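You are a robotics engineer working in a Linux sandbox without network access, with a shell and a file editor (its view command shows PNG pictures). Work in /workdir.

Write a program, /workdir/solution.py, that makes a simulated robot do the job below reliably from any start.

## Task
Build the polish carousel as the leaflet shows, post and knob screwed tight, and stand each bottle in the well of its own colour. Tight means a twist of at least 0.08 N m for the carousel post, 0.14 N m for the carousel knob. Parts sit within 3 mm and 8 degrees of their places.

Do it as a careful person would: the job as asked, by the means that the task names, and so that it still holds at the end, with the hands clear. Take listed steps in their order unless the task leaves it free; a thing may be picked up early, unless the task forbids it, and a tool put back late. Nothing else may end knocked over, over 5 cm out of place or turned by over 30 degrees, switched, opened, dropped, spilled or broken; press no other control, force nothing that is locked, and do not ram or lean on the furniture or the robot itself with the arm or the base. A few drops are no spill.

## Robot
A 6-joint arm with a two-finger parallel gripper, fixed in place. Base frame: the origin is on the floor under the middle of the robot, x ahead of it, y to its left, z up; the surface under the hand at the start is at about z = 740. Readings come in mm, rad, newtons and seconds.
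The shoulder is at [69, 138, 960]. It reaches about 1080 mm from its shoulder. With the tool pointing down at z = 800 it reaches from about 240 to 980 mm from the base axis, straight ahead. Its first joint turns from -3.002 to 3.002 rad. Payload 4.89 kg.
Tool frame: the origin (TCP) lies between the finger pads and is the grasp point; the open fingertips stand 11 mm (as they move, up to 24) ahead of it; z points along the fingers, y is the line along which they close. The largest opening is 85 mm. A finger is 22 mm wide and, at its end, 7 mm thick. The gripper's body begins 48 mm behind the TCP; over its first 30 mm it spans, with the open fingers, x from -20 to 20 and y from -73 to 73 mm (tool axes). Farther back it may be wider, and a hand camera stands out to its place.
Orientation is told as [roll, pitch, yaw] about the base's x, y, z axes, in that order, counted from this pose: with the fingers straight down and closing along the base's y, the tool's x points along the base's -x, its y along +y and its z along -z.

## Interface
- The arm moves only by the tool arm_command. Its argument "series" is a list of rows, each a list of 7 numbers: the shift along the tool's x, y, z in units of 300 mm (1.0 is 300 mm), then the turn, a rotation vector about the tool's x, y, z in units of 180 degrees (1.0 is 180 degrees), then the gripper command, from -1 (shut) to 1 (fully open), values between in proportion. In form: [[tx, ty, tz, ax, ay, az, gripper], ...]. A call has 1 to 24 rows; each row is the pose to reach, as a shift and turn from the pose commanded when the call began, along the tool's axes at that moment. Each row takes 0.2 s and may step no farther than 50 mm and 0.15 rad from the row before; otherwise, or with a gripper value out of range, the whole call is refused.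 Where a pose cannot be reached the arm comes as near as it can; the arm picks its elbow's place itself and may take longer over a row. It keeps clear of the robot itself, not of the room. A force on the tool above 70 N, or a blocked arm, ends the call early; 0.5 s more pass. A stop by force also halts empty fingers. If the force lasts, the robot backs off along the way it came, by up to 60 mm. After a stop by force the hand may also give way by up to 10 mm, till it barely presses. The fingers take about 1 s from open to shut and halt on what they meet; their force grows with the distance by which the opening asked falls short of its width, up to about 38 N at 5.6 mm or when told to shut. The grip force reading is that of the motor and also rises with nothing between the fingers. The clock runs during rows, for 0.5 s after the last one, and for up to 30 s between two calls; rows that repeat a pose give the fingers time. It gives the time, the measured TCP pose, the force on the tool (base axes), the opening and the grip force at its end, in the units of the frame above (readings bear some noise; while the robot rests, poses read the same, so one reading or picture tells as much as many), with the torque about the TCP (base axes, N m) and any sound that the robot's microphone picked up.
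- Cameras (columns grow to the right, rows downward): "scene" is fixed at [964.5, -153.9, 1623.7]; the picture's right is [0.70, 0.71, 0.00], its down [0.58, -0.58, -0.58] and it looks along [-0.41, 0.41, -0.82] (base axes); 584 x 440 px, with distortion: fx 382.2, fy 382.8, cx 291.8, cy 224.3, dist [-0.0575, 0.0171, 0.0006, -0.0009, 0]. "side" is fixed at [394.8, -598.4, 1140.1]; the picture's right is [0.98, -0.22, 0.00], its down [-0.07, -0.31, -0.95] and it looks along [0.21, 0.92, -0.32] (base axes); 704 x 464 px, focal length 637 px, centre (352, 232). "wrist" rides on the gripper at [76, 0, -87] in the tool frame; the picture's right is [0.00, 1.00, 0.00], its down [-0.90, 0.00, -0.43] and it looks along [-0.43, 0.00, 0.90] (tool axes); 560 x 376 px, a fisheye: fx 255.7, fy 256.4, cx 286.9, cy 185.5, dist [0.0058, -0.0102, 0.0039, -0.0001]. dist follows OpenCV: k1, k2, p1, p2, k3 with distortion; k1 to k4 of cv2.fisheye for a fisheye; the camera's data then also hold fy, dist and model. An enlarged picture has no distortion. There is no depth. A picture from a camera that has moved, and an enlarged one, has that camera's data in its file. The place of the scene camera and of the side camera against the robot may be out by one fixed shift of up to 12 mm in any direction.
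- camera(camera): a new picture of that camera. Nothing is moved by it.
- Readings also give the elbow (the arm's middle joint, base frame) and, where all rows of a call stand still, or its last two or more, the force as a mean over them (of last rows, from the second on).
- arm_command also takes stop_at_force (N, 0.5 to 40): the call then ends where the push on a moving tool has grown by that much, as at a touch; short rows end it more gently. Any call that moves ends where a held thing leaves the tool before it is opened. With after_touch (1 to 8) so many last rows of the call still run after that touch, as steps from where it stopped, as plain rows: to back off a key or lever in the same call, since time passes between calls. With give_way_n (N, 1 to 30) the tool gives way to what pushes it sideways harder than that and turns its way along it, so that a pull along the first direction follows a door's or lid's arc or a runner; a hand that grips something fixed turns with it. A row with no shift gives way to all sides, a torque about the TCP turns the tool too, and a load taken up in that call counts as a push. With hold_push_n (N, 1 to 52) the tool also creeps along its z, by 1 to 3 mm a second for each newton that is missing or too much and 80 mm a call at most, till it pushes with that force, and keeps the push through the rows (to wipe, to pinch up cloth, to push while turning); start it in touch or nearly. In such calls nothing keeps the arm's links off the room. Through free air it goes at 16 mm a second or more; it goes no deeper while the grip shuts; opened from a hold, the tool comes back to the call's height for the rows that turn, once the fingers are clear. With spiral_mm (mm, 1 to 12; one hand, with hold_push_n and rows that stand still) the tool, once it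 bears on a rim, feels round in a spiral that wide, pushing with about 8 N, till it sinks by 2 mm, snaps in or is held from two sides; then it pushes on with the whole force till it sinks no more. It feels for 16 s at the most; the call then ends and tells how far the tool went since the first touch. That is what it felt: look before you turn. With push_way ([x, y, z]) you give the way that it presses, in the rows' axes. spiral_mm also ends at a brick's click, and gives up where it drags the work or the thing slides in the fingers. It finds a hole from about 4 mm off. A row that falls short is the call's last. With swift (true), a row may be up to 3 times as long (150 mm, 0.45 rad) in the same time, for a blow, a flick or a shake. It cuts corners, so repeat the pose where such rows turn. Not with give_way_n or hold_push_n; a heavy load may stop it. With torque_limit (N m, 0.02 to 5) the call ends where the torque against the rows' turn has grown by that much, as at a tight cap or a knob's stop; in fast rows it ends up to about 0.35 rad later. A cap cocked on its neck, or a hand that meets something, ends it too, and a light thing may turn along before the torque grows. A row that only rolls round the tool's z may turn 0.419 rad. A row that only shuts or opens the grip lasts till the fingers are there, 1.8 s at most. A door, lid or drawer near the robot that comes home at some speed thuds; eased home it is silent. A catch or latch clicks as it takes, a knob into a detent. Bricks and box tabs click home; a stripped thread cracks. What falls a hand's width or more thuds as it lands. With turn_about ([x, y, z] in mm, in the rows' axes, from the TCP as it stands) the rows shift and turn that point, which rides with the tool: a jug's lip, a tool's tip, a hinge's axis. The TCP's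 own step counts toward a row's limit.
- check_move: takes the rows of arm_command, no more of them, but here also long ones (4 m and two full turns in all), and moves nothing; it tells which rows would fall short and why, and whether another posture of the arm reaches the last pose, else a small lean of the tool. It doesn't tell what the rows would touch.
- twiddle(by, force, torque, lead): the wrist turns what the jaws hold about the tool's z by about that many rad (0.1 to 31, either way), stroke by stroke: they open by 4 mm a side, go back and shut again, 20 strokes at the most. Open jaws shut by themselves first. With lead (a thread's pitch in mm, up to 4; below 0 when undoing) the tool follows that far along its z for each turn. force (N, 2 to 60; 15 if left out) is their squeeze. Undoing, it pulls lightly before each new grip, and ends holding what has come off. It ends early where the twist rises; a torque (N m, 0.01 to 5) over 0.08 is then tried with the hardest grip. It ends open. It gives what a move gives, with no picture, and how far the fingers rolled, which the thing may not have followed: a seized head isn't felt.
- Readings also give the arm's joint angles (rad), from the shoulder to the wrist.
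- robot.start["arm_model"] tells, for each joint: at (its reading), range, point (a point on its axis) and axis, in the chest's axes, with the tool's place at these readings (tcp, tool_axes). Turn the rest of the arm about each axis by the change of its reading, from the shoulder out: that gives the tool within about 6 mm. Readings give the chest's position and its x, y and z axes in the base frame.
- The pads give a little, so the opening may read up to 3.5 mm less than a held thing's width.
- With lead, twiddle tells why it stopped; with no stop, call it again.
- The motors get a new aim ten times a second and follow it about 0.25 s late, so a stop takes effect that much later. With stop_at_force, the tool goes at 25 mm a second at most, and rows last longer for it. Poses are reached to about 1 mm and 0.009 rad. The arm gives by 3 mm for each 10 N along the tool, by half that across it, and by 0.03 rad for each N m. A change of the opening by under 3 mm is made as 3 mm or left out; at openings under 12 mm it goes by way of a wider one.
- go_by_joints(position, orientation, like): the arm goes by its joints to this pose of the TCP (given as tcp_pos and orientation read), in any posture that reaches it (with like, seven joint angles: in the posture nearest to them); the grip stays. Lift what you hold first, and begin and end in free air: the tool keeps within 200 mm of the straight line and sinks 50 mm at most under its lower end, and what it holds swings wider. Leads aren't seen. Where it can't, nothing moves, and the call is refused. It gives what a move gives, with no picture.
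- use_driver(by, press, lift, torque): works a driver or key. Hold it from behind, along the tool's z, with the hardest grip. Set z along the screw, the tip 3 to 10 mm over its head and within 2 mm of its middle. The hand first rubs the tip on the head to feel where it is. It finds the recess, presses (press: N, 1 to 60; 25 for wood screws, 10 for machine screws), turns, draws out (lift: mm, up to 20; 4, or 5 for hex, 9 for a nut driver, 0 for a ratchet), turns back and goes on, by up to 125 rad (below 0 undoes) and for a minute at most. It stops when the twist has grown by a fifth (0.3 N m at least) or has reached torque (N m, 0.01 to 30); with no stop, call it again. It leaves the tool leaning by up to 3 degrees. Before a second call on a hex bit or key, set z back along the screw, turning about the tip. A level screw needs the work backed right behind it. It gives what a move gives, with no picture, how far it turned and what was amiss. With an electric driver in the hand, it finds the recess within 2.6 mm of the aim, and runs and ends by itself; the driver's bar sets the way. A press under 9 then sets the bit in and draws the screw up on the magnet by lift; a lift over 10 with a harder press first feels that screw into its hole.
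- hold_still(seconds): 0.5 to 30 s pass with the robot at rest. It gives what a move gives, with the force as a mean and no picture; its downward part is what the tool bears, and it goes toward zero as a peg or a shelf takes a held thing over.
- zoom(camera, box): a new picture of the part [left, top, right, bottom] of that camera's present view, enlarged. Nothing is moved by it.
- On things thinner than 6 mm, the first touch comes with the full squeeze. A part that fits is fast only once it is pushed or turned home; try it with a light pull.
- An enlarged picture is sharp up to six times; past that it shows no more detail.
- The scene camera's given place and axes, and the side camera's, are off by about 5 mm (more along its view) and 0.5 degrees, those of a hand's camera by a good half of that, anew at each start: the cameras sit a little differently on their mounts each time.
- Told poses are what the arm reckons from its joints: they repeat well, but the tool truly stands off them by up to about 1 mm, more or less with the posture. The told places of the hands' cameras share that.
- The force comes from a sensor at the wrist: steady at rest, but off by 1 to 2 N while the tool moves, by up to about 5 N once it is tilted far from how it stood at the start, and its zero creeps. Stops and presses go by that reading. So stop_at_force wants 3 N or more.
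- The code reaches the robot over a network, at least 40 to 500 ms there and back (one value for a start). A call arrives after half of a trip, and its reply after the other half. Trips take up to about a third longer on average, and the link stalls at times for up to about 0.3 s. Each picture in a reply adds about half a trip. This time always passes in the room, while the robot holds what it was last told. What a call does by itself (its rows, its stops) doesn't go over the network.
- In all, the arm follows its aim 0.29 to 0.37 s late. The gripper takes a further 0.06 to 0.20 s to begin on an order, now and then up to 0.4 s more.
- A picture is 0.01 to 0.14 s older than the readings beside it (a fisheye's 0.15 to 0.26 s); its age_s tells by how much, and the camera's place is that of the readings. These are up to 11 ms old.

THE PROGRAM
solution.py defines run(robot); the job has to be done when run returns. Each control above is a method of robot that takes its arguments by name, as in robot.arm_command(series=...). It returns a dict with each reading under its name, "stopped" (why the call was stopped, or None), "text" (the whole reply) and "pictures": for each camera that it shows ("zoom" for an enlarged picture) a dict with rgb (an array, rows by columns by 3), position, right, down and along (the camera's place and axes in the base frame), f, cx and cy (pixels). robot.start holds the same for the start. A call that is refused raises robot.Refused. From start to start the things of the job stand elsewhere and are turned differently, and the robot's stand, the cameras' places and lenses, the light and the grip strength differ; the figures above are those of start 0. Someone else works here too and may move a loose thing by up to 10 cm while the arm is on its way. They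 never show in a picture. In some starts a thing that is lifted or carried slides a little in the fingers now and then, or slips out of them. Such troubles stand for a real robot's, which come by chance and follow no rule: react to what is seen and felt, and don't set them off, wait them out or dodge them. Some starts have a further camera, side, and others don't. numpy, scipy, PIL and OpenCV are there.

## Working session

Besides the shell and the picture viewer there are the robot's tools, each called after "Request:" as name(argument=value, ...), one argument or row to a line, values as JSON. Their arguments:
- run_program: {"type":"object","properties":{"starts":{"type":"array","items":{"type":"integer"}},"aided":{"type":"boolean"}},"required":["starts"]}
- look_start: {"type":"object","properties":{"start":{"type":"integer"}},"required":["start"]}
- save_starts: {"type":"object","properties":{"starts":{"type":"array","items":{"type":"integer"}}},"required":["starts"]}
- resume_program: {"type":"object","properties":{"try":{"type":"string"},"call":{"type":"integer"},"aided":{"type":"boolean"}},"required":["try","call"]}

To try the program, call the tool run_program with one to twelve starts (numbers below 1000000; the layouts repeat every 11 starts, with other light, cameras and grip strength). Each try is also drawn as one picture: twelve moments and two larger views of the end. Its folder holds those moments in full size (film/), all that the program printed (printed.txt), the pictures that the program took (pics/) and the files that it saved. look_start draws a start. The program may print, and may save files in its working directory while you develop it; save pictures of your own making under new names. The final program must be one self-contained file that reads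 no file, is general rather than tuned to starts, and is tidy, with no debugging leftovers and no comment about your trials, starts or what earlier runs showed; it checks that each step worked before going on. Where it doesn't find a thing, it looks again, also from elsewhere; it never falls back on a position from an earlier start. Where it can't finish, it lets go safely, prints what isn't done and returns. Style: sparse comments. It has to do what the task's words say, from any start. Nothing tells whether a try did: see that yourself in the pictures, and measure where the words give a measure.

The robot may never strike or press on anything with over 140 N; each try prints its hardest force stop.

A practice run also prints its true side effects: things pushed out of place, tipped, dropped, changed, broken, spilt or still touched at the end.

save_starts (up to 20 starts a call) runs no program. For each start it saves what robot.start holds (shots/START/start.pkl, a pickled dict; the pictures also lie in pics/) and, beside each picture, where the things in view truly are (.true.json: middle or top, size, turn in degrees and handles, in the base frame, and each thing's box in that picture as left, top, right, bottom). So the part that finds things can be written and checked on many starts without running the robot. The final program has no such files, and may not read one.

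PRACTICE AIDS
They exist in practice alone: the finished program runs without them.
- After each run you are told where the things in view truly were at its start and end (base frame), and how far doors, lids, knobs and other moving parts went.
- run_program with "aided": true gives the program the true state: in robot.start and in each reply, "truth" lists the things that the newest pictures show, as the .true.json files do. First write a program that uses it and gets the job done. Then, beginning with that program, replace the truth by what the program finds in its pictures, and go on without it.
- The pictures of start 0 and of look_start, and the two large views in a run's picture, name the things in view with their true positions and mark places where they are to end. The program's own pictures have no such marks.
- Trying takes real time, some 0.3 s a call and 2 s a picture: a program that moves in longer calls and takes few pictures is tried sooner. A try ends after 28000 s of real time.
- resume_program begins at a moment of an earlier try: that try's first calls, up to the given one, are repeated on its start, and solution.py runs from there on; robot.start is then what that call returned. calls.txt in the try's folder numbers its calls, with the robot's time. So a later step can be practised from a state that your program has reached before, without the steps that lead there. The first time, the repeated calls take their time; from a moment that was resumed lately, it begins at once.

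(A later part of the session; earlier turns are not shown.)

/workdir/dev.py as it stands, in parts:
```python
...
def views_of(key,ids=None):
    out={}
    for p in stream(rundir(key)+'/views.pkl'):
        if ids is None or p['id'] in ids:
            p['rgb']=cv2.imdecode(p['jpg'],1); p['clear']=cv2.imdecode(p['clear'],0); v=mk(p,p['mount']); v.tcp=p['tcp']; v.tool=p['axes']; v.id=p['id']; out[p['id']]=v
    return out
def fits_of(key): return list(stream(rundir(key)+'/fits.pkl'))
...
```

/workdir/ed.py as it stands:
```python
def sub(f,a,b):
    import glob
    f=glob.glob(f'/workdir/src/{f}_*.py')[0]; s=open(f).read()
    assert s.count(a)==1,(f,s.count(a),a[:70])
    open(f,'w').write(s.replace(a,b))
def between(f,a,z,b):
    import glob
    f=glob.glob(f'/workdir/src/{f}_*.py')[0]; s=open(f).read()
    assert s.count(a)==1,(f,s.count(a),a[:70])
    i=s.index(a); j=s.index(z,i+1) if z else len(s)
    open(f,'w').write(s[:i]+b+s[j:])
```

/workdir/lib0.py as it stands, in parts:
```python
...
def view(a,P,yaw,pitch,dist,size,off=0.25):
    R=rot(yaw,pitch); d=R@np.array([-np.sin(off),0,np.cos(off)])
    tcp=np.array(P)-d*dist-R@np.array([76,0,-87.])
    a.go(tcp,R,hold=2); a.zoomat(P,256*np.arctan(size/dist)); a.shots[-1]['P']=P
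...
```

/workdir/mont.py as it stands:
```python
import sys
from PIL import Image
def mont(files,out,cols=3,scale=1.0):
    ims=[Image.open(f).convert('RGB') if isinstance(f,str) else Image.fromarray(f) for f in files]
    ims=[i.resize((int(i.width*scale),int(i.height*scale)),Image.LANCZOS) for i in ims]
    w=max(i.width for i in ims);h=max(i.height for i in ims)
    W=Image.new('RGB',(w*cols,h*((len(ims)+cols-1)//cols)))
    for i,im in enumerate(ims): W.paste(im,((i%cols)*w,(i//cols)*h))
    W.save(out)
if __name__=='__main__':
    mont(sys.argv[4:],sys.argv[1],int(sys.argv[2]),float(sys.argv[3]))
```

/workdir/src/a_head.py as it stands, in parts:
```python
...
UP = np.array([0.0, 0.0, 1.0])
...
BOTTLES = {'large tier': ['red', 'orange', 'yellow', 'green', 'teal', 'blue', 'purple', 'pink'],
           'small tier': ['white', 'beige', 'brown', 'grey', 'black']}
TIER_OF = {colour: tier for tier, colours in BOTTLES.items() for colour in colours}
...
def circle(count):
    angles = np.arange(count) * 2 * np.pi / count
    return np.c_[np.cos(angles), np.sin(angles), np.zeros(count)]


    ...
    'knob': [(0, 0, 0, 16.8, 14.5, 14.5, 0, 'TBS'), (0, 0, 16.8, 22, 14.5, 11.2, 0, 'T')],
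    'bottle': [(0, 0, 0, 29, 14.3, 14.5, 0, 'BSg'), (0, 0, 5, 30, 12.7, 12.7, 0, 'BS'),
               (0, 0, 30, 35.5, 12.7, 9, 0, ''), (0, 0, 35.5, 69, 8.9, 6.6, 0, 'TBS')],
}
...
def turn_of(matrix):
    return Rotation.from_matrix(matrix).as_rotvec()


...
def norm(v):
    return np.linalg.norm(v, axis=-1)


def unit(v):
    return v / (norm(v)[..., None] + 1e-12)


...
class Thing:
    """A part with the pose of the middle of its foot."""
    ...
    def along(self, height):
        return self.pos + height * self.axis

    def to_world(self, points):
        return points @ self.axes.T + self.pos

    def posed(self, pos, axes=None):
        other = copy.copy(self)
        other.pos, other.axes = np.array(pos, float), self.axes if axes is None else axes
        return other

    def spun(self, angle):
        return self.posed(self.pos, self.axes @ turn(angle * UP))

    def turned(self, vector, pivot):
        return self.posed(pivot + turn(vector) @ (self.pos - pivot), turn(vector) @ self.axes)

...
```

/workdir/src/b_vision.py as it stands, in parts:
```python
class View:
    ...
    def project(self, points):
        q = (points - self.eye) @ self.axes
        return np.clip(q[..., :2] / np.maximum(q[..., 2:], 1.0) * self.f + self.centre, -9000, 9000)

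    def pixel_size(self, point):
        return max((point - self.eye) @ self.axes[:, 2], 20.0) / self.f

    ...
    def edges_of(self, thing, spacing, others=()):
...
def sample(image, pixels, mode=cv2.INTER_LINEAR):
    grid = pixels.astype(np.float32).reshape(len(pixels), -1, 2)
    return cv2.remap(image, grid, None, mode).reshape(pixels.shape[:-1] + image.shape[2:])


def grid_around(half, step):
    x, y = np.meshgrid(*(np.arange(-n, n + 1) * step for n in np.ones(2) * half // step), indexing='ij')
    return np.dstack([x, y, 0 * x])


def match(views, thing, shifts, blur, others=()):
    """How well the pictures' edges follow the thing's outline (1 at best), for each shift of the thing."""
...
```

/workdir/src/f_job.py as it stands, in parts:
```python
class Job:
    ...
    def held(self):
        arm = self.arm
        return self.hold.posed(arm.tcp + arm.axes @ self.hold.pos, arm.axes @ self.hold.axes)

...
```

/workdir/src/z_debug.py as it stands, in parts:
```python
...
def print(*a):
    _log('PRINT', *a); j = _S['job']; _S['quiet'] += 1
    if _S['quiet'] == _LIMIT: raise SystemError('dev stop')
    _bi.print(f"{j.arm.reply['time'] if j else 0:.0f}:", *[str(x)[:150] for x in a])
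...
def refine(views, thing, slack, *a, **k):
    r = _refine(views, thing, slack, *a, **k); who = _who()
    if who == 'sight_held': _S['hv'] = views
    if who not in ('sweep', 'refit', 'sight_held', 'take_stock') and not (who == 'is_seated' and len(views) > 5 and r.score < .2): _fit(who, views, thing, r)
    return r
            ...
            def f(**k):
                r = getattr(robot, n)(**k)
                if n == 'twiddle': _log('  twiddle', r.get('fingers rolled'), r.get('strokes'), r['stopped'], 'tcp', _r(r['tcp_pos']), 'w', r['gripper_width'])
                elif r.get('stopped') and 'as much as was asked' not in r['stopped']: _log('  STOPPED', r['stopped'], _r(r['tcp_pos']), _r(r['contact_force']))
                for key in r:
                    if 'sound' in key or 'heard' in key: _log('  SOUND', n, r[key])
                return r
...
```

View /workdir/pics/v.png

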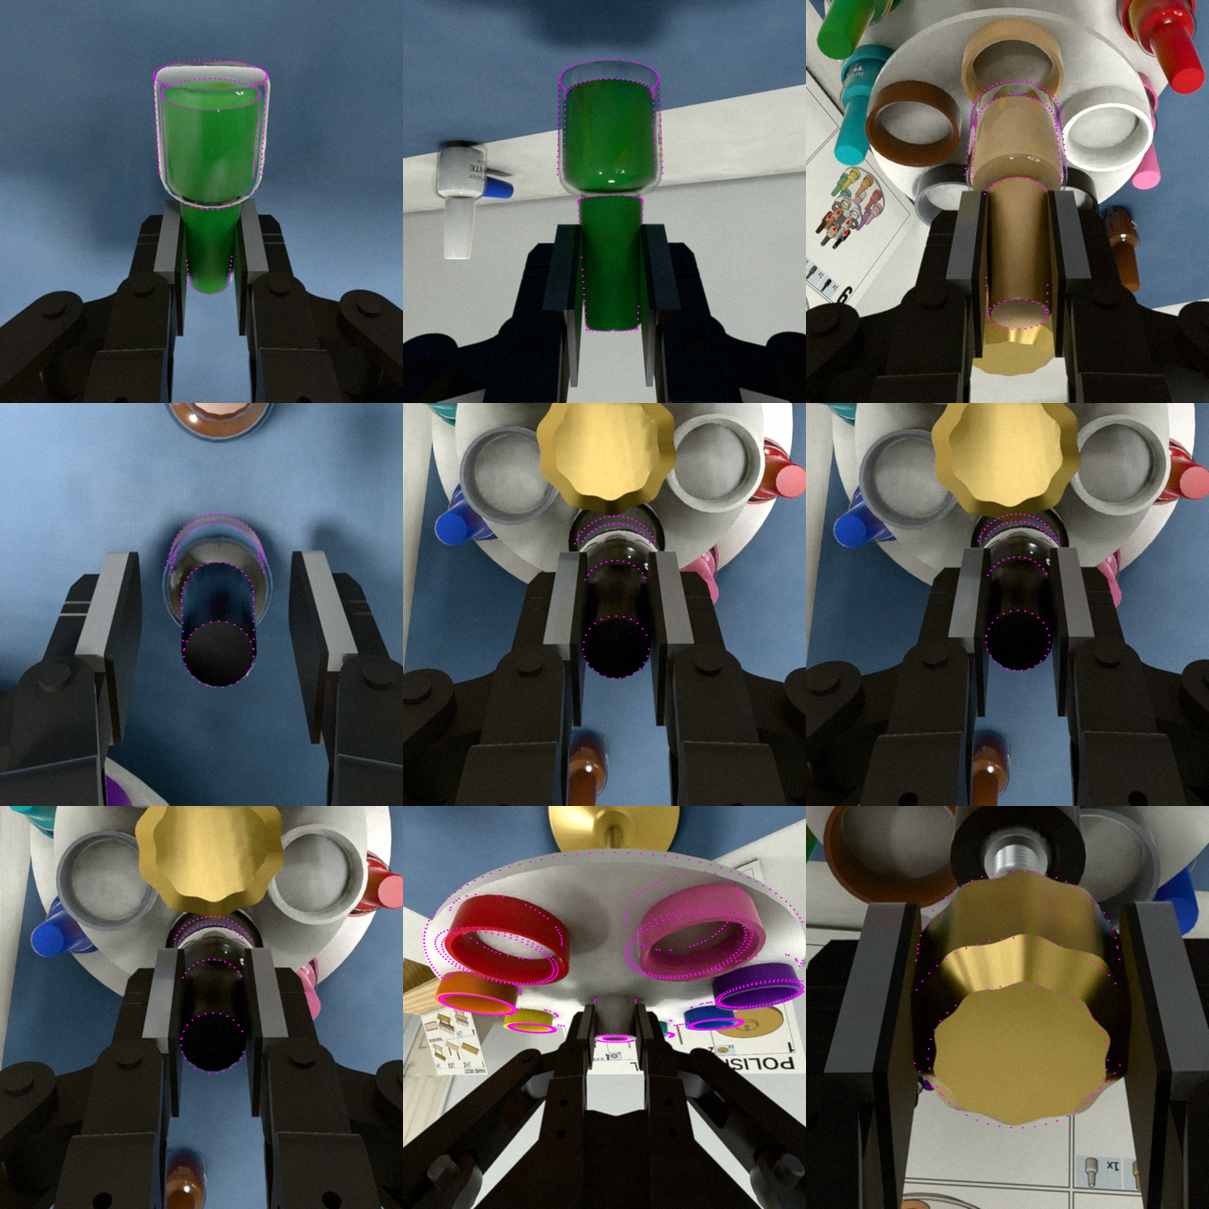

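```bash
cd /workdir && cat > t8.py <<'E'
from dev import *
key='017_start22'
V=views_of(key,[75,88,71,84]); F={f[2][0]:f for f in fits_of(key) if f[0]=='sight_held'}
ims=[]
for i in (75,88,71,84):
    v=V[i]; f=F[i]; t=Thing(f[1],f[5],f[6]); full=t.shape; t.shape=full[-1:]
    across=v.tool[:,1]; frame=np.c_[np.cross(across,t.axis),across,t.axis]
    t2=refine([v],t,[.5,.5,3,.005,.02,0],(3,2,1.5,1,.6,.4),frame,v.tcp+14*v.tool[:,2]); print(i,round(t2.score,2),np.round((t2.along(53)-t.along(53))@frame,2),np.round(turn_of(t2.axes@t.axes.T)@frame,3), 'view angle',np.round(unit(v.eye-t2.along(15))@t2.axis,2))
    # rectified picture in the plane through the axis, facing the camera
    side=unit(np.cross(t2.axis,v.eye-t2.pos)); S=8
    r,z=np.meshgrid(np.arange(-20,20,1/S),np.arange(73,-6,-1/S))
    im=sample(v.rgb,v.project(t2.pos+r[...,None]*side+z[...,None]*t2.axis),cv2.INTER_CUBIC).copy()
    for zz in range(-5,71,5):
        for rr in range(-15,16,5): cv2.circle(im,(int((rr+20)*S),int((73-zz)*S)),1,(255,0,255),-1)
    ims.append(im)
cv2.imwrite('pics/v.png',np.hstack(ims)[...,::-1])
E
python t8.py
```

```text
75 0.69 [ 0.06 -0.01 -0.05] [0. 0. 0.] view angle 0.32
88 0.67 [ 0.07  0.08 -0.04] [ 0.  0. -0.] view angle 0.33
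71 0.41 [-0.06  0.17  0.03] [-0.    -0.006  0.   ] view angle -0.38
84 0.42 [-0.02  0.    1.2 ] [-0.     0.009 -0.   ] view angle -0.67
```

View /workdir/pics/v.png

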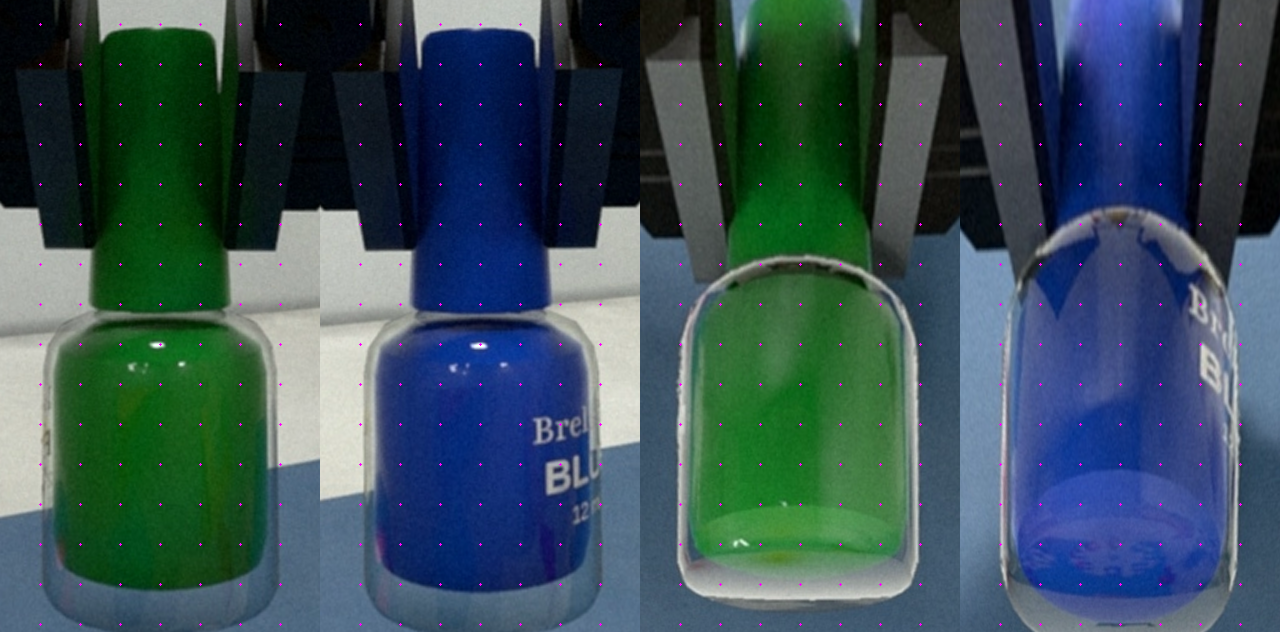

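```bash
cd /workdir && python - <<'E'
from ed import *
sub('a',"""[(0, 0, 0, 29, 14.3, 14.5, 0, 'BSg'), (0, 0, 5, 30, 12.7, 12.7, 0, 'BS'),
               (0, 0, 30, 35.5, 12.7, 9, 0, ''),""","""[(0, 0, 1, 29, 14.2, 14.5, 0, 'BSg'), (0, 0, 5.8, 30, 12.7, 13, 0, 'BS'),
               (0, 0, 30, 35.5, 13, 9, 0, ''),""")
E
cat > t9.py <<'E'
from dev import *
import sys
def fit(view,held,cap):
    if cap: held=copy.copy(held); held.shape=held.shape[-1:]
    across, pivot = view.tool[:, 1], view.tcp + 14 * view.tool[:, 2]
    frame = np.c_[np.cross(across, held.axis), across, held.axis]
    slack = [0.3, 0.3, 2, 0.4 / held.height, 0.7 / held.height, 0.05 * (held.kind in BOTTLES)]
    def merit(thing, blur):
        change = norm(thing.axis - held.axis) * (0.3 + held.height / 200) + 0.004 * norm(thing.middle - held.middle)
        return match([view], thing, np.zeros((1, 3)), blur)[0] - min(change, 0.15)
    tipped = [held.turned(tip * across, pivot) for tip in np.linspace(-0.36, 0.36, 19)]
    starts = sorted((t.posed(t.pos - slide * UP) for t in tipped for slide in np.arange(-4.5, 14, 1.5)),key=lambda t: -merit(t, 1.0))[:6]
    s = max((refine([view], t, slack, (1.5, 1, 0.6, 0.4, 0.3), frame, pivot) for t in [held] + starts),key=lambda t: merit(t, 0.35))
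    d=(s.pos-held.pos)@frame
    return f"{s.score:.2f} foot {d[0]:5.1f} {d[1]:4.1f} slid {-d[2]:4.1f}"
for key in sys.argv[1:]:
    F=[f for f in fits_of(key) if f[0]=='sight_held' and f[1] in TIER_OF]
    V=views_of(key,[f[2][0] for f in F]); last=None
    for f in F:
        v=V[f[2][0]]; t=Thing(f[1],f[3],f[4])
        if last and last[0]==f[1] and f[2][0]-last[1]<=2: t=t.posed(v.tcp+v.tool@last[2],v.tool@last[3])
        last=(f[1],f[2][0],v.tool.T@(t.pos-v.tcp),v.tool.T@t.axes)
        print(f"{f[2][0]:3d} {f[1]:6s} {np.degrees(np.arccos(unit(v.eye-t.middle)@t.axis)):3.0f}",fit(v,t,0),'|',fit(v,t,1))
E
python t9.py 017_start22 017_start3
```

```text
 40 orange  34 0.68 foot   0.0  0.1 slid -0.0 | 0.71 foot   0.0  0.0 slid -0.0
 45 red     34 0.67 foot   0.0 -0.3 slid  0.9 | 0.74 foot  -0.1  0.0 slid  0.9
 50 purple  33 0.56 foot   0.1  0.1 slid -1.0 | 0.49 foot   0.0  0.1 slid -0.9
 55 pink    34 0.62 foot  -0.2  0.2 slid  0.8 | 0.61 foot  -0.1  0.1 slid  0.8
 60 teal    33 0.56 foot   0.2  0.4 slid  1.9 | 0.62 foot   0.0  0.1 slid  2.8
 65 yellow  34 0.69 foot  -0.3 -0.1 slid  0.9 | 0.67 foot  -0.1 -0.1 slid  0.9
 71 green  120 0.72 foot  -0.0  0.4 slid  0.5 | 0.37 foot   4.5  0.1 slid -0.4
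 75 green   82 0.78 foot   0.1  0.1 slid  1.9 | 0.69 foot   0.0 -0.0 slid  2.0
 78 green   34 0.58 foot   0.1 -0.0 slid  0.5 | 0.61 foot  -0.0  0.1 slid  0.6
 84 blue   139 0.69 foot   1.8  0.1 slid  0.4 | 0.40 foot   0.0 -0.0 slid -0.1
 88 blue    81 0.74 foot   0.0  0.3 slid  1.9 | 0.72 foot   2.2  0.2 slid  1.8
 91 blue    34 0.55 foot   0.0  0.0 slid  0.6 | 0.70 foot  -0.0  0.0 slid  0.7
138 beige   49 0.44 foot   0.2  0.1 slid -0.4 | 0.49 foot   0.0  0.1 slid -0.3
157 black   18 0.61 foot   0.3  0.0 slid -4.6 | 0.57 foot  -2.0  0.0 slid -2.5
159 black   18 0.63 foot   0.1  0.0 slid -2.7 | 0.63 foot   0.0  0.0 slid -2.6
160 black   18 0.58 foot   2.2 -0.0 slid -3.6 | 0.52 foot  -2.0 -0.0 slid -2.2
161 black   18 0.72 foot   0.1  0.0 slid -4.2 | 0.57 foot  -2.1 -0.0 slid -2.3
162 black   18 0.65 foot   0.4  0.1 slid -3.2 | 0.54 foot   0.0 -0.0 slid -2.5
163 black   18 0.65 foot   0.3  0.1 slid -2.8 | 0.56 foot  -0.0 -0.0 slid -2.9
164 black   18 0.61 foot   0.3  0.1 slid -4.0 | 0.57 foot  -2.1 -0.0 slid -2.0
165 black   18 0.61 foot   0.1  0.1 slid -3.2 | 0.56 foot   0.0  0.0 slid -1.7
169 brown   19 0.66 foot   0.0 -0.0 slid  0.3 | 0.63 foot  -0.0  0.0 slid  0.3
188 grey    18 0.70 foot   0.1 -0.0 slid  1.2 | 0.64 foot   0.1  0.1 slid  1.8
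193 white   49 0.63 foot  -0.3 -0.0 slid  1.4 | 0.62 foot  -2.0  0.1 slid  1.2
 31 black   33 0.69 foot   0.3 -0.2 slid  1.4 | 0.75 foot   0.1 -0.1 slid  1.4
 45 red     33 0.61 foot   0.0  0.2 slid -0.2 | 0.73 foot   0.0 -0.1 slid -0.2
 50 orange  33 0.69 foot  -0.2  0.0 slid  1.0 | 0.75 foot  -0.1 -0.1 slid  1.0
 55 purple  33 0.59 foot   0.1 -0.3 slid  0.3 | 0.66 foot  -0.0 -0.1 slid  0.4
 60 pink    33 0.61 foot  -0.2  0.3 slid  0.8 | 0.56 foot  -0.1 -0.1 slid  0.7
 65 green   33 0.56 foot   0.2  0.2 slid -0.4 | 0.64 foot   0.0 -0.0 slid -0.4
 67 green   33 0.65 foot   0.2 -0.1 slid  2.9 | 0.59 foot   0.0 -0.0 slid  3.0
 71 blue    18 0.74 foot   0.5 -0.2 slid -1.7 | 0.69 foot   0.1 -0.0 slid -1.0
 73 blue    18 0.73 foot   0.5 -0.1 slid -1.8 | 0.65 foot   0.1  0.0 slid -1.2
 74 blue    18 0.70 foot   0.5 -0.2 slid -1.5 | 0.64 foot   0.1 -0.0 slid -1.0
 75 blue    18 0.71 foot   0.5 -0.0 slid -1.9 | 0.65 foot   0.1  0.1 slid -1.3
 91 yellow  49 0.70 foot  -0.1 -0.1 slid  0.1 | 0.65 foot  -0.0 -0.1 slid  0.2
 96 teal    33 0.65 foot   0.2 -0.3 slid -0.1 | 0.71 foot  -0.0 -0.1 slid -0.0
```

```bash
cd /workdir && cat > t10.py <<'E'
from dev import *
key='017_start22'; i=35
f=[f for f in fits_of(key) if f[0]=='sight_held' and f[2][0]==i][0]; v=views_of(key,[i])[i]; held=Thing(f[1],f[3],f[4])
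across, pivot = v.tool[:, 1], v.tcp + 14 * v.tool[:, 2]
frame = np.c_[np.cross(across, held.axis), across, held.axis]
for tip in np.arange(-.12,.121,.02):
    print(f'{tip:5.2f}',np.round([match([v],held.turned(tip*across,pivot),np.array([[0,0,-s]]),1.0)[0] for s in np.arange(-1.5,7,1.5)],2))
s=refine([v],held,[1,.3,2,.02,.05,.05],(6,5,4,3,2,1.5,1,.6,.4),frame,pivot); print(s.score,np.round((s.along(23)-held.along(23))@frame,2),np.round(turn_of(s.axes@held.axes.T)@frame,3))
E
python t10.py; grep -B3 -A12 "took large" runs/017_start22/log.txt | cut -c1-170
```

```text
-0.12 [0.24 0.23 0.22 0.21 0.19 0.22]
-0.10 [0.24 0.25 0.22 0.19 0.22 0.23]
-0.08 [0.26 0.29 0.28 0.24 0.23 0.22]
-0.06 [0.23 0.32 0.33 0.27 0.25 0.21]
-0.04 [0.22 0.31 0.41 0.31 0.23 0.19]
-0.02 [0.24 0.31 0.43 0.37 0.23 0.16]
 0.00 [0.27 0.33 0.39 0.37 0.26 0.15]
 0.02 [0.28 0.35 0.36 0.33 0.29 0.17]
 0.04 [0.24 0.34 0.38 0.29 0.26 0.2 ]
 0.06 [0.21 0.26 0.32 0.29 0.26 0.21]
 0.08 [0.24 0.22 0.24 0.32 0.29 0.24]
 0.10 [0.23 0.21 0.18 0.26 0.3  0.25]
 0.12 [0.23 0.23 0.2  0.21 0.27 0.26]
0.7099640248237366 [ 0.65 -0.09 -1.28] [ 0.004  0.008 -0.073]
[   277 r  329]   fit sight_post post v [31, 32] 0.39 pos [665.7 239.8 766.1] moved [ 1.6 -0.5 -0.2]
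[   282 r  332]   fit sight large tier v [33] 0.88 pos [662.2 -22.3 743.7] moved [ 1.1 -0.6 -0.9] yaw 180.0
[   288 r  336]   fit sight large tier v [34] 0.74 pos [662.6 -22.1 743.5] moved [ 0.4  0.2 -0.8] yaw -179.9
[   290 r  338] took large tier width 26.9 hold [14.6  0.  29.6] [-0.646  0.    -0.764]
[   294 r  346]   held v 35 0.45 slid [ 0.8 -0.2  0.9] tipped [ 0.001 -0.005  0.014] w 26.3 Fz -0.4
[   294 r  348]   fit sight_platform base v [36] 0.77 pos [665.5 239.9 744.5] moved [-0.2  0.1  0.2]
[   298 r  350]   hover off [  0.   -0.1 175. ] [-0.003  0.001 -0.   ]
[   314 r  373]   lowered -1.0 xy [-0.1  0.1] F [-2.   0.3  2. ] stopped in row 10: the force o
[   318 r  377]   fit is_seated large tier v [37] 0.51 pos [665.2 239.8 766.7] moved [-0.5 -0.   0.4] axis [-0.007  0.004] yaw 179.5
[   318 r  379] PLAN orange (20.2, 'lean 0.00 yaw -0.00', 'lean 0.00 yaw 0.17')
[   325 r  383]   fit sight orange v [38] 0.7 pos [767.3 116.  744.5] moved [ 0.7 -0.4 -0. ]
[   330 r  387]   fit sight orange v [39] 0.75 pos [767.2 116.4 744.2] moved [-0.1  0.3 -0.3]
[   332 r  389] took orange width 17.1 hold [ 0.7 -0.1 64.1] [-0.003  0.002 -1.   ]
[   336 r  394]   held v 40 0.66 slid [-0.   0.2 -0. ] tipped [-0.001 -0.005  0.   ] w 17.1 Fz 0.1
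[   336 r  396]   fit sight_platform large tier v [41] 0.86 pos [665.1 239.8 765.8] moved [-0.7  0.  -0.5] yaw 176.2
[   341 r  400]   hover off [-0.2  0.  19.7] [-0.005  0.001 -0.   ]
```

```bash
cd /workdir && cat >> src/b_vision.py <<'E'


def fit_in_hand(view, held, across, pivot):
    """Fits a thing that may have slid down, tipped about the line between the pads or, if a tier, spun."""
    model = copy.copy(held)
    if held.kind == 'bottle' and unit(view.eye - held.middle) @ held.axis > 0.75:
        model.shape = held.shape[-1:]  # from above only the cap is sure: a well looks like the bottle's foot
    frame = np.c_[np.cross(across, held.axis), across, held.axis]
    turns = [0.4 / held.height, 0.7 / held.height, 0.05 * (held.kind in BOTTLES)]

    def merit(thing):
        moved, tip = thing.to_world((pivot - held.pos) @ held.axes) - pivot, norm(thing.axis - held.axis)
        slide = min(0.025 * moved[2] ** 2, 0.03 - 0.004 * moved[2] if moved[2] < 0 else 1)
        return thing.score - min(slide + 0.025 * norm(moved[:2]) ** 2 + min(2 * tip, 0.05 + 0.5 * tip), 0.18)

    starts, slides = [], -np.arange(0, 14, 1.5)[:, None] * UP
    for tip, spin in product(np.arange(-9, 10) * 0.04, np.arange(-6, 7) * 0.04 if held.kind in BOTTLES else [0]):
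        thing = model.spun(spin).turned(tip * across, pivot)
        for slide, score in zip(slides, match([view], thing, slides, 1.0)):
            starts.append(thing.posed(thing.pos + slide))
            starts[-1].score = score
    seen = max((refine([view], start, shifts + turns, (1.5, 1, 0.6, 0.4, 0.3), frame, pivot)
                for start in [model] + sorted(starts, key=merit)[-4:] for shifts in ([0.7, 0.3, 0.05], [0.3, 0.3, 2])),
               key=merit)
    seen.shape = held.shape
    return seen
E
cat > t9.py <<'E'
from dev import *
import sys
for key in sys.argv[1:]:
    F=[f for f in fits_of(key) if f[0]=='sight_held']
    V=views_of(key,[f[2][0] for f in F]); last=None; out=[]; t0=time.time()
    for f in F:
        v=V[f[2][0]]; t=Thing(f[1],f[3],f[4])
        if last and last[0]==f[1] and f[2][0]-last[1]<=2: t=t.posed(v.tcp+v.tool@last[2],v.tool@last[3])
        last=(f[1],f[2][0],v.tool.T@(t.pos-v.tcp),v.tool.T@t.axes)
        s=fit_in_hand(v,t,v.tool[:,1],v.tcp+14*v.tool[:,2]); frame=np.c_[np.cross(v.tool[:,1], t.axis), v.tool[:,1], t.axis]
        d=(s.pos-t.pos)@frame; r=turn_of(s.axes@t.axes.T)@frame
        out.append(f"{f[2][0]} {f[1][:7]} {s.score:.2f} {d[0]:.1f} {d[1]:.1f} s{-d[2]:.1f}"+(f" r{np.round(r,2)}" if abs(r).max()>.015 else ''))
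    print(key,round((time.time()-t0)/len(F),1),' | '.join(out))
E
python t9.py 017_start22 017_start3 017_start24
```

```text
017_start22 0.2 22 post 0.80 0.1 0.2 s0.0 | 30 black s 0.86 0.7 0.3 s-0.0 | 35 large t 0.71 0.3 -0.0 s1.2 r[ 0.    0.01 -0.07] | 40 orange 0.71 0.0 0.0 s-0.0 | 45 red 0.74 -0.1 0.0 s0.9 | 50 purple 0.51 0.3 0.1 s-0.0 | 55 pink 0.61 -0.1 0.1 s0.8 | 60 teal 0.66 0.2 0.1 s3.0 | 65 yellow 0.67 -0.1 -0.1 s0.9 | 71 green 0.77 2.5 0.4 s0.0 | 75 green 0.78 0.1 0.1 s1.9 | 78 green 0.66 0.4 0.1 s1.5 | 84 blue 0.68 1.8 0.1 s0.1 | 88 blue 0.74 0.0 0.3 s1.9 | 91 blue 0.70 -0.0 0.0 s0.7 | 98 pink sl 0.91 0.2 0.1 s0.7 | 105 small t 0.80 -0.7 0.3 s1.1 | 112 black s 0.78 0.2 0.2 s1.5 | 119 knob 0.55 0.0 0.1 s-0.0 | 138 beige 0.44 0.5 0.1 s0.0 | 157 black 0.52 -16.1 0.0 s3.6 r[0.   0.32 0.  ] | 159 black 0.55 0.0 -0.0 s-1.8 | 160 black 0.59 -17.8 0.0 s3.0 r[0.   0.36 0.  ] | 161 black 0.57 -1.5 -0.0 s-0.0 r[-0.    0.04 -0.  ] | 162 black 0.58 -1.6 -0.0 s-0.0 r[0.   0.04 0.  ] | 163 black 0.60 -2.0 -0.0 s-0.7 r[0.   0.04 0.  ] | 164 black 0.56 -1.5 0.0 s-0.0 r[-0.    0.04 -0.  ] | 165 black 0.55 0.6 -0.0 s-0.0 | 169 brown 0.63 -0.1 0.0 s-0.0 | 188 grey 0.64 -0.0 0.1 s0.3 | 193 white 0.63 -0.3 -0.0 s1.4
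017_start3 0.2 22 post 0.77 -0.2 -0.2 s0.0 | 31 black 0.75 0.2 -0.1 s1.5 | 35 knob 0.60 0.1 -0.0 s-1.3 | 40 large t 0.75 -0.2 -0.0 s0.3 | 45 red 0.73 0.0 -0.1 s-0.2 | 50 orange 0.74 -0.6 -0.1 s0.0 | 55 purple 0.66 -0.0 -0.1 s0.4 | 60 pink 0.56 -0.1 -0.1 s0.7 | 65 green 0.65 0.2 -0.0 s-0.0 | 67 green 0.60 0.0 -0.0 s3.0 | 71 blue 0.73 0.6 -0.1 s-0.0 | 73 blue 0.70 0.7 -0.0 s-0.0 | 74 blue 0.68 0.5 -0.1 s-0.0 | 75 blue 0.68 0.7 0.0 s-0.0 | 91 yellow 0.70 -0.0 -0.1 s0.2 | 96 teal 0.71 -0.0 -0.1 s-0.0
017_start24 0.2 22 post 0.68 0.4 0.0 s0.1 | 24 post 0.74 0.1 0.1 s0.2 | 32 large t 0.74 -0.1 -0.0 s0.8 | 37 red 0.68 -0.0 -0.1 s0.3 | 42 purple 0.67 0.4 0.0 s-0.0 | 47 pink 0.65 -0.0 -0.0 s0.0 | 52 orange 0.63 0.2 0.1 s-0.0 | 57 teal 0.70 0.0 0.1 s0.1 | 62 yellow 0.67 -0.1 0.0 s0.0 | 67 blue 0.70 0.2 0.1 s-0.0 | 72 green 0.67 0.0 0.0 s0.1 | 79 pink sl 0.89 0.1 -0.3 s0.8 | 86 small t 0.79 0.1 -0.0 s0.7 | 93 black s 0.80 0.1 0.0 s0.6 | 100 knob 0.53 -0.0 -0.0 s-0.3 | 129 black 0.63 0.1 0.1 s0.2 | 134 beige 0.69 -0.0 0.1 s0.3 | 139 brown 0.70 -0.1 -0.1 s-0.0 | 144 white 0.66 -0.4 -0.3 s0.0 | 149 grey 0.53 0.0 0.1 s-0.0
```

```bash
cd /workdir && cat > t10.py <<'E'
from dev import *
key='017_start22'; ims=[]
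for i,who in ((155,'sight'),(156,'sight'),(157,'sight_held')):
    f=[f for f in fits_of(key) if f[0]==who and f[2][0]==i][0]; v=views_of(key,[i])[i]
    t=Thing(f[1],f[3],f[4]) if i==157 else Thing(f[1],f[5],f[6])
    c=v.project(t.along(42)); h=int(30/v.pixel_size(t.middle)); x0,y0=(c-[h*.7,h]).astype(int); k=600/(2*h)
    im=cv2.resize((255*(v.rgb[y0:y0+2*h,x0:x0+int(1.4*h)]/255.)**.55).astype(np.uint8),None,fx=k,fy=k,interpolation=cv2.INTER_CUBIC)
    _,px,_,ok=v.edges_of(t,1.5)
    for u in px[ok]: cv2.circle(im,tuple(((u-[x0,y0]+.5)*k).astype(int)),1,(255,0,255),-1)
    ims.append(im[:598])
cv2.imwrite('pics/v.png',np.hstack(ims)[...,::-1])
E
python t10.py; grep -B4 "took black w" runs/017_start22/log.txt | cut -c1-170 | tail -4
```

```text
[  1224 r 1446] PLAN black (39.6, 'lean 0.30 yaw -1.05', 'lean 0.30 yaw 1.75')
[  1244 r 1462]   fit sight black v [155] 0.71 pos [671.7 398.5 744.3] moved [-0.5  0.5 -0. ]
[  1249 r 1467]   fit sight black v [156] 0.8 pos [672.  398.9 744.2] moved [ 0.3  0.4 -0.1]
[  1251 r 1471] took black width 17.1 hold [-15.3   0.   62. ] [ 0.294  0.    -0.956]
```

View /workdir/pics/v.png

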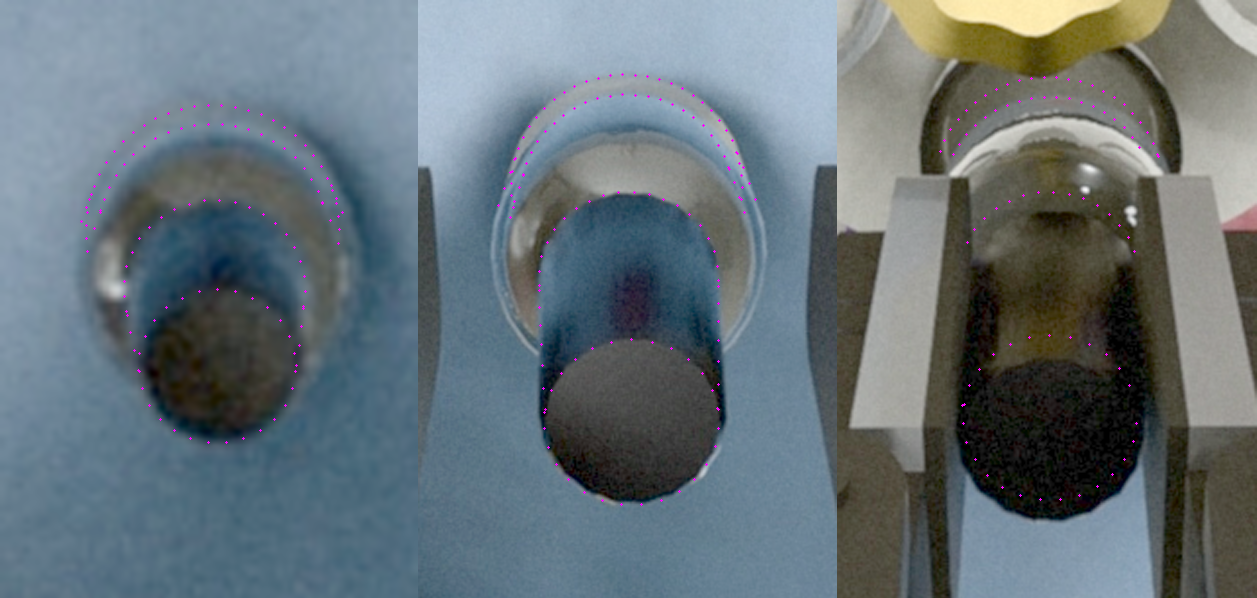

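```bash
cd /workdir && python - <<'E'
from ed import *
between('b','def fit_in_hand',None,'''def fit_in_hand(view, held, across, pivot):
    """Fits a thing that may have slid between the pads, tipped about the line across them or, if a tier, spun."""
    model = copy.copy(held)
    if held.kind == 'bottle' and unit(view.eye - held.middle) @ held.axis > 0.75:
        model.shape = held.shape[-1:]  # from above only the cap is sure: a well looks like the bottle's foot
    frame = np.c_[np.cross(across, held.axis), across, held.axis]
    slack = [1, 0.3, 0.7, 0.4 / held.height, 0.5 / held.height, 0.05 * (held.kind in BOTTLES)]

    def merit(thing):
        moved, tip = thing.to_world((pivot - held.pos) @ held.axes) - pivot, norm(thing.axis - held.axis)
        return thing.score - 0.01 * (norm(moved) + 0.5 * moved[2]) - min(2 * tip, 0.06 + 0.5 * tip)

    starts, slides = [], grid_around([4.5, 12], 1.5).reshape(-1, 3) @ frame[:, [0, 2, 1]].T
    for tip, spin in product(np.arange(-9, 10) * 0.04, np.arange(-6, 7) * 0.04 if held.kind in BOTTLES else [0]):
        thing = model.spun(spin).turned(tip * across, pivot)
        scores = match([view], thing, slides, 0.9)
        best = (scores - 0.007 * norm(slides)).argmax()
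        starts.append(thing.posed(thing.pos + slides[best]))
        starts[-1].score = scores[best]
    starts = [model, starts[len(starts) // 2]] + sorted(starts, key=merit)[-4:]
    seen = max((refine([view], t, slack, (1.5, 1, 0.6, 0.4, 0.3), frame, pivot) for t in starts), key=merit)
    seen.shape = held.shape
    return seen
''')
E
python t9.py 017_start22 017_start3 017_start24
```

```text
017_start22 0.2 22 post 0.80 0.2 0.2 s0.1 | 30 black s 0.86 0.5 0.3 s-0.3 | 35 large t 0.70 0.5 -0.0 s1.3 r[ 0.    0.01 -0.07] | 40 orange 0.71 0.0 0.0 s0.0 | 45 red 0.73 -0.5 0.0 s0.2 | 50 purple 0.52 0.3 0.1 s-0.1 | 55 pink 0.59 -0.5 0.1 s0.2 | 60 teal 0.70 1.4 0.2 s4.5 | 65 yellow 0.68 1.7 -0.0 s2.8 | 71 green 0.76 2.7 0.4 s-0.3 | 75 green 0.78 0.2 0.1 s1.9 | 78 green 0.58 -0.2 0.1 s0.1 | 84 blue 0.66 2.7 0.2 s-0.4 | 88 blue 0.74 -0.0 0.3 s1.9 | 91 blue 0.67 -0.3 0.0 s0.2 | 98 pink sl 0.91 0.5 0.1 s0.8 | 105 small t 0.80 -0.7 0.3 s1.0 | 112 black s 0.78 0.1 0.2 s1.4 | 119 knob 0.55 0.0 0.1 s0.0 | 138 beige 0.44 0.4 0.1 s-0.1 | 157 black 0.64 -0.8 -0.0 s0.1 r[-0.    0.04 -0.  ] | 159 black 0.57 0.8 0.0 s-0.2 | 160 black 0.60 -0.5 -0.0 s1.4 r[-0.    0.04 -0.  ] | 161 black 0.60 0.3 0.0 s-3.1 | 162 black 0.65 -0.6 -0.0 s1.5 r[-0.    0.04 -0.  ] | 163 black 0.56 0.4 0.0 s-1.5 | 164 black 0.65 -0.5 -0.0 s1.5 r[-0.    0.04 -0.  ] | 165 black 0.58 0.8 0.0 s-0.2 | 169 brown 0.63 -0.1 0.0 s0.1 | 188 grey 0.67 0.2 0.1 s1.5 | 193 white 0.63 -0.4 -0.0 s1.3
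017_start3 0.2 22 post 0.76 -0.2 -0.2 s0.0 | 31 black 0.75 0.2 -0.1 s1.6 | 35 knob 0.62 1.2 -0.0 s0.1 | 40 large t 0.76 -0.3 -0.0 s0.3 | 45 red 0.73 0.1 -0.1 s-0.1 | 50 orange 0.76 -0.6 -0.1 s0.2 | 55 purple 0.65 -0.2 -0.1 s0.1 | 60 pink 0.55 -0.4 -0.1 s0.1 | 65 green 0.65 0.2 -0.0 s-0.1 | 67 green 0.71 1.9 0.0 s9.1 r[-0.    0.04 -0.  ] | 71 blue 0.73 0.6 -0.1 s-0.0 | 73 blue 0.71 0.8 -0.0 s-0.0 | 74 blue 0.71 0.3 -0.1 s-1.5 | 75 blue 0.69 0.8 0.0 s-0.0 | 91 yellow 0.69 -0.1 -0.1 s0.1 | 96 teal 0.71 -0.0 -0.1 s-0.0
017_start24 0.2 22 post 0.68 0.5 0.0 s0.2 | 24 post 0.74 0.1 0.1 s0.1 | 32 large t 0.74 -0.1 -0.0 s0.7 | 37 red 0.67 -0.1 -0.1 s0.1 | 42 purple 0.67 0.4 0.0 s-0.0 | 47 pink 0.65 0.0 -0.0 s0.1 | 52 orange 0.68 1.5 0.1 s1.5 | 57 teal 0.70 0.1 0.1 s0.0 | 62 yellow 0.66 -0.0 0.0 s0.2 | 67 blue 0.70 0.2 0.1 s0.0 | 72 green 0.67 0.1 -0.0 s0.1 | 79 pink sl 0.87 0.1 -0.3 s0.8 | 86 small t 0.79 0.0 -0.0 s0.7 | 93 black s 0.80 0.0 0.0 s0.3 | 100 knob 0.53 0.1 -0.0 s-0.0 | 129 black 0.62 0.0 0.1 s0.1 | 134 beige 0.68 -0.2 0.1 s0.0 | 139 brown 0.70 -0.1 -0.1 s0.1 | 144 white 0.65 -0.3 -0.3 s0.2 | 149 grey 0.53 0.0 0.1 s0.0
```

```bash
cd /workdir && python - <<'E'
from ed import *
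between('b','    slack = [1, 0.3, 0.7',None,'''    slack = [0.5, 0.3, 0.7, 0.4 / held.height, 0.7 / held.height, 0.05 * (held.kind in BOTTLES)]

    def merit(thing):
        moved, tip = thing.to_world((pivot - held.pos) @ held.axes) - pivot, norm(thing.axis - held.axis)
        return thing.score - 0.025 * (norm(moved) + 0.7 * moved[2]) - min(2.5 * tip, 0.08 + 0.4 * tip)

    starts = []
    slides = np.r_[np.arange(-3, 4)[:, None] * frame[:, 0], np.arange(-9, 4)[:, None] * held.axis] * 1.5
    for tip, spin in product(np.arange(-9, 10) * 0.04, np.arange(-6, 7) * 0.04 if held.kind in BOTTLES else [0]):
        thing = model.spun(spin).turned(tip * across, pivot)
        for slide, score in zip(slides, match([view], thing, slides, 0.9)):
            starts.append(thing.posed(thing.pos + slide))
            starts[-1].score = score
    starts = [model] + sorted(starts, key=merit)[-6:]
    seen = max((refine([view], t, slack, (1.5, 1, 0.6, 0.4, 0.3), frame, pivot) for t in starts), key=merit)
    seen.shape = held.shape
    return seen
''')
E
python t9.py 017_start22 017_start3 017_start24
```

```text
017_start22 0.1 22 post 0.80 0.2 0.2 s0.0 | 30 black s 0.86 1.1 0.2 s0.3 | 35 large t 0.72 0.4 -0.0 s1.1 r[ 0.    0.01 -0.07] | 40 orange 0.71 0.0 0.1 s-0.0 | 45 red 0.74 0.1 -0.0 s1.3 | 50 purple 0.51 0.2 0.1 s-0.2 | 55 pink 0.62 0.0 0.1 s1.2 | 60 teal 0.63 0.1 0.0 s2.9 | 65 yellow 0.67 0.1 -0.1 s1.2 | 71 green 0.76 2.8 0.4 s-0.3 | 75 green 0.78 0.1 0.1 s1.8 | 78 green 0.65 0.2 0.1 s1.2 | 84 blue 0.68 1.9 0.1 s0.1 | 88 blue 0.74 0.1 0.3 s2.1 | 91 blue 0.68 0.1 0.0 s1.1 | 98 pink sl 0.91 0.5 0.1 s0.8 | 105 small t 0.80 -0.6 0.3 s1.1 | 112 black s 0.78 0.1 0.2 s1.4 | 119 knob 0.55 0.1 0.1 s-0.0 | 138 beige 0.47 1.1 0.2 s0.5 | 157 black 0.65 -0.6 -0.0 s0.2 r[-0.    0.04 -0.  ]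 | 159 black 0.56 1.6 0.0 s0.0 | 160 black 0.58 -0.7 -0.0 s0.2 r[-0.    0.04 -0.  ] | 161 black 0.66 -0.7 0.0 s0.2 r[0.   0.04 0.  ] | 162 black 0.51 1.5 0.0 s0.1 | 163 black 0.59 -1.9 -0.0 s-0.2 r[0.   0.04 0.  ] | 164 black 0.64 -0.7 -0.0 s0.2 r[0.   0.04 0.  ] | 165 black 0.57 0.1 -0.0 s-1.6 | 169 brown 0.63 -0.1 0.0 s0.1 | 188 grey 0.66 0.1 0.1 s1.5 | 193 white 0.63 -0.8 0.0 s0.8
017_start3 0.1 22 post 0.76 -0.2 -0.2 s0.1 | 31 black 0.75 0.2 -0.1 s1.5 | 35 knob 0.63 1.3 -0.0 s0.2 | 40 large t 0.75 -0.3 -0.0 s0.3 | 45 red 0.73 0.1 -0.1 s-0.1 | 50 orange 0.75 -0.3 -0.1 s0.4 | 55 purple 0.65 -0.1 -0.1 s0.2 | 60 pink 0.56 -0.2 -0.1 s0.3 | 65 green 0.65 0.1 -0.0 s-0.1 | 67 green 0.60 0.0 -0.0 s3.0 | 71 blue 0.72 0.4 -0.0 s-0.3 | 73 blue 0.70 1.1 -0.1 s0.3 | 74 blue 0.66 0.3 -0.1 s-0.2 | 75 blue 0.66 0.4 0.0 s-0.3 | 91 yellow 0.70 -0.1 -0.1 s0.1 | 96 teal 0.71 -0.0 -0.1 s-0.0
017_start24 0.2 22 post 0.68 0.4 0.0 s0.1 | 24 post 0.74 0.1 0.1 s0.1 | 32 large t 0.74 -0.1 -0.0 s0.7 | 37 red 0.68 -0.1 -0.1 s0.2 | 42 purple 0.67 0.3 0.0 s-0.2 | 47 pink 0.65 0.0 -0.0 s0.1 | 52 orange 0.62 0.1 0.0 s-0.1 | 57 teal 0.70 0.1 0.1 s-0.0 | 62 yellow 0.67 -0.0 0.0 s0.2 | 67 blue 0.69 0.1 0.1 s-0.1 | 72 green 0.67 0.1 -0.0 s0.1 | 79 pink sl 0.87 0.2 -0.3 s0.8 | 86 small t 0.78 0.0 -0.0 s0.7 | 93 black s 0.80 0.0 0.0 s0.3 | 100 knob 0.53 0.1 -0.0 s-0.1 | 129 black 0.62 0.1 0.1 s0.1 | 134 beige 0.69 -0.1 0.1 s0.1 | 139 brown 0.70 -0.1 -0.1 s0.1 | 144 white 0.65 -0.2 -0.3 s0.3 | 149 grey 0.55 0.3 0.1 s1.4
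```

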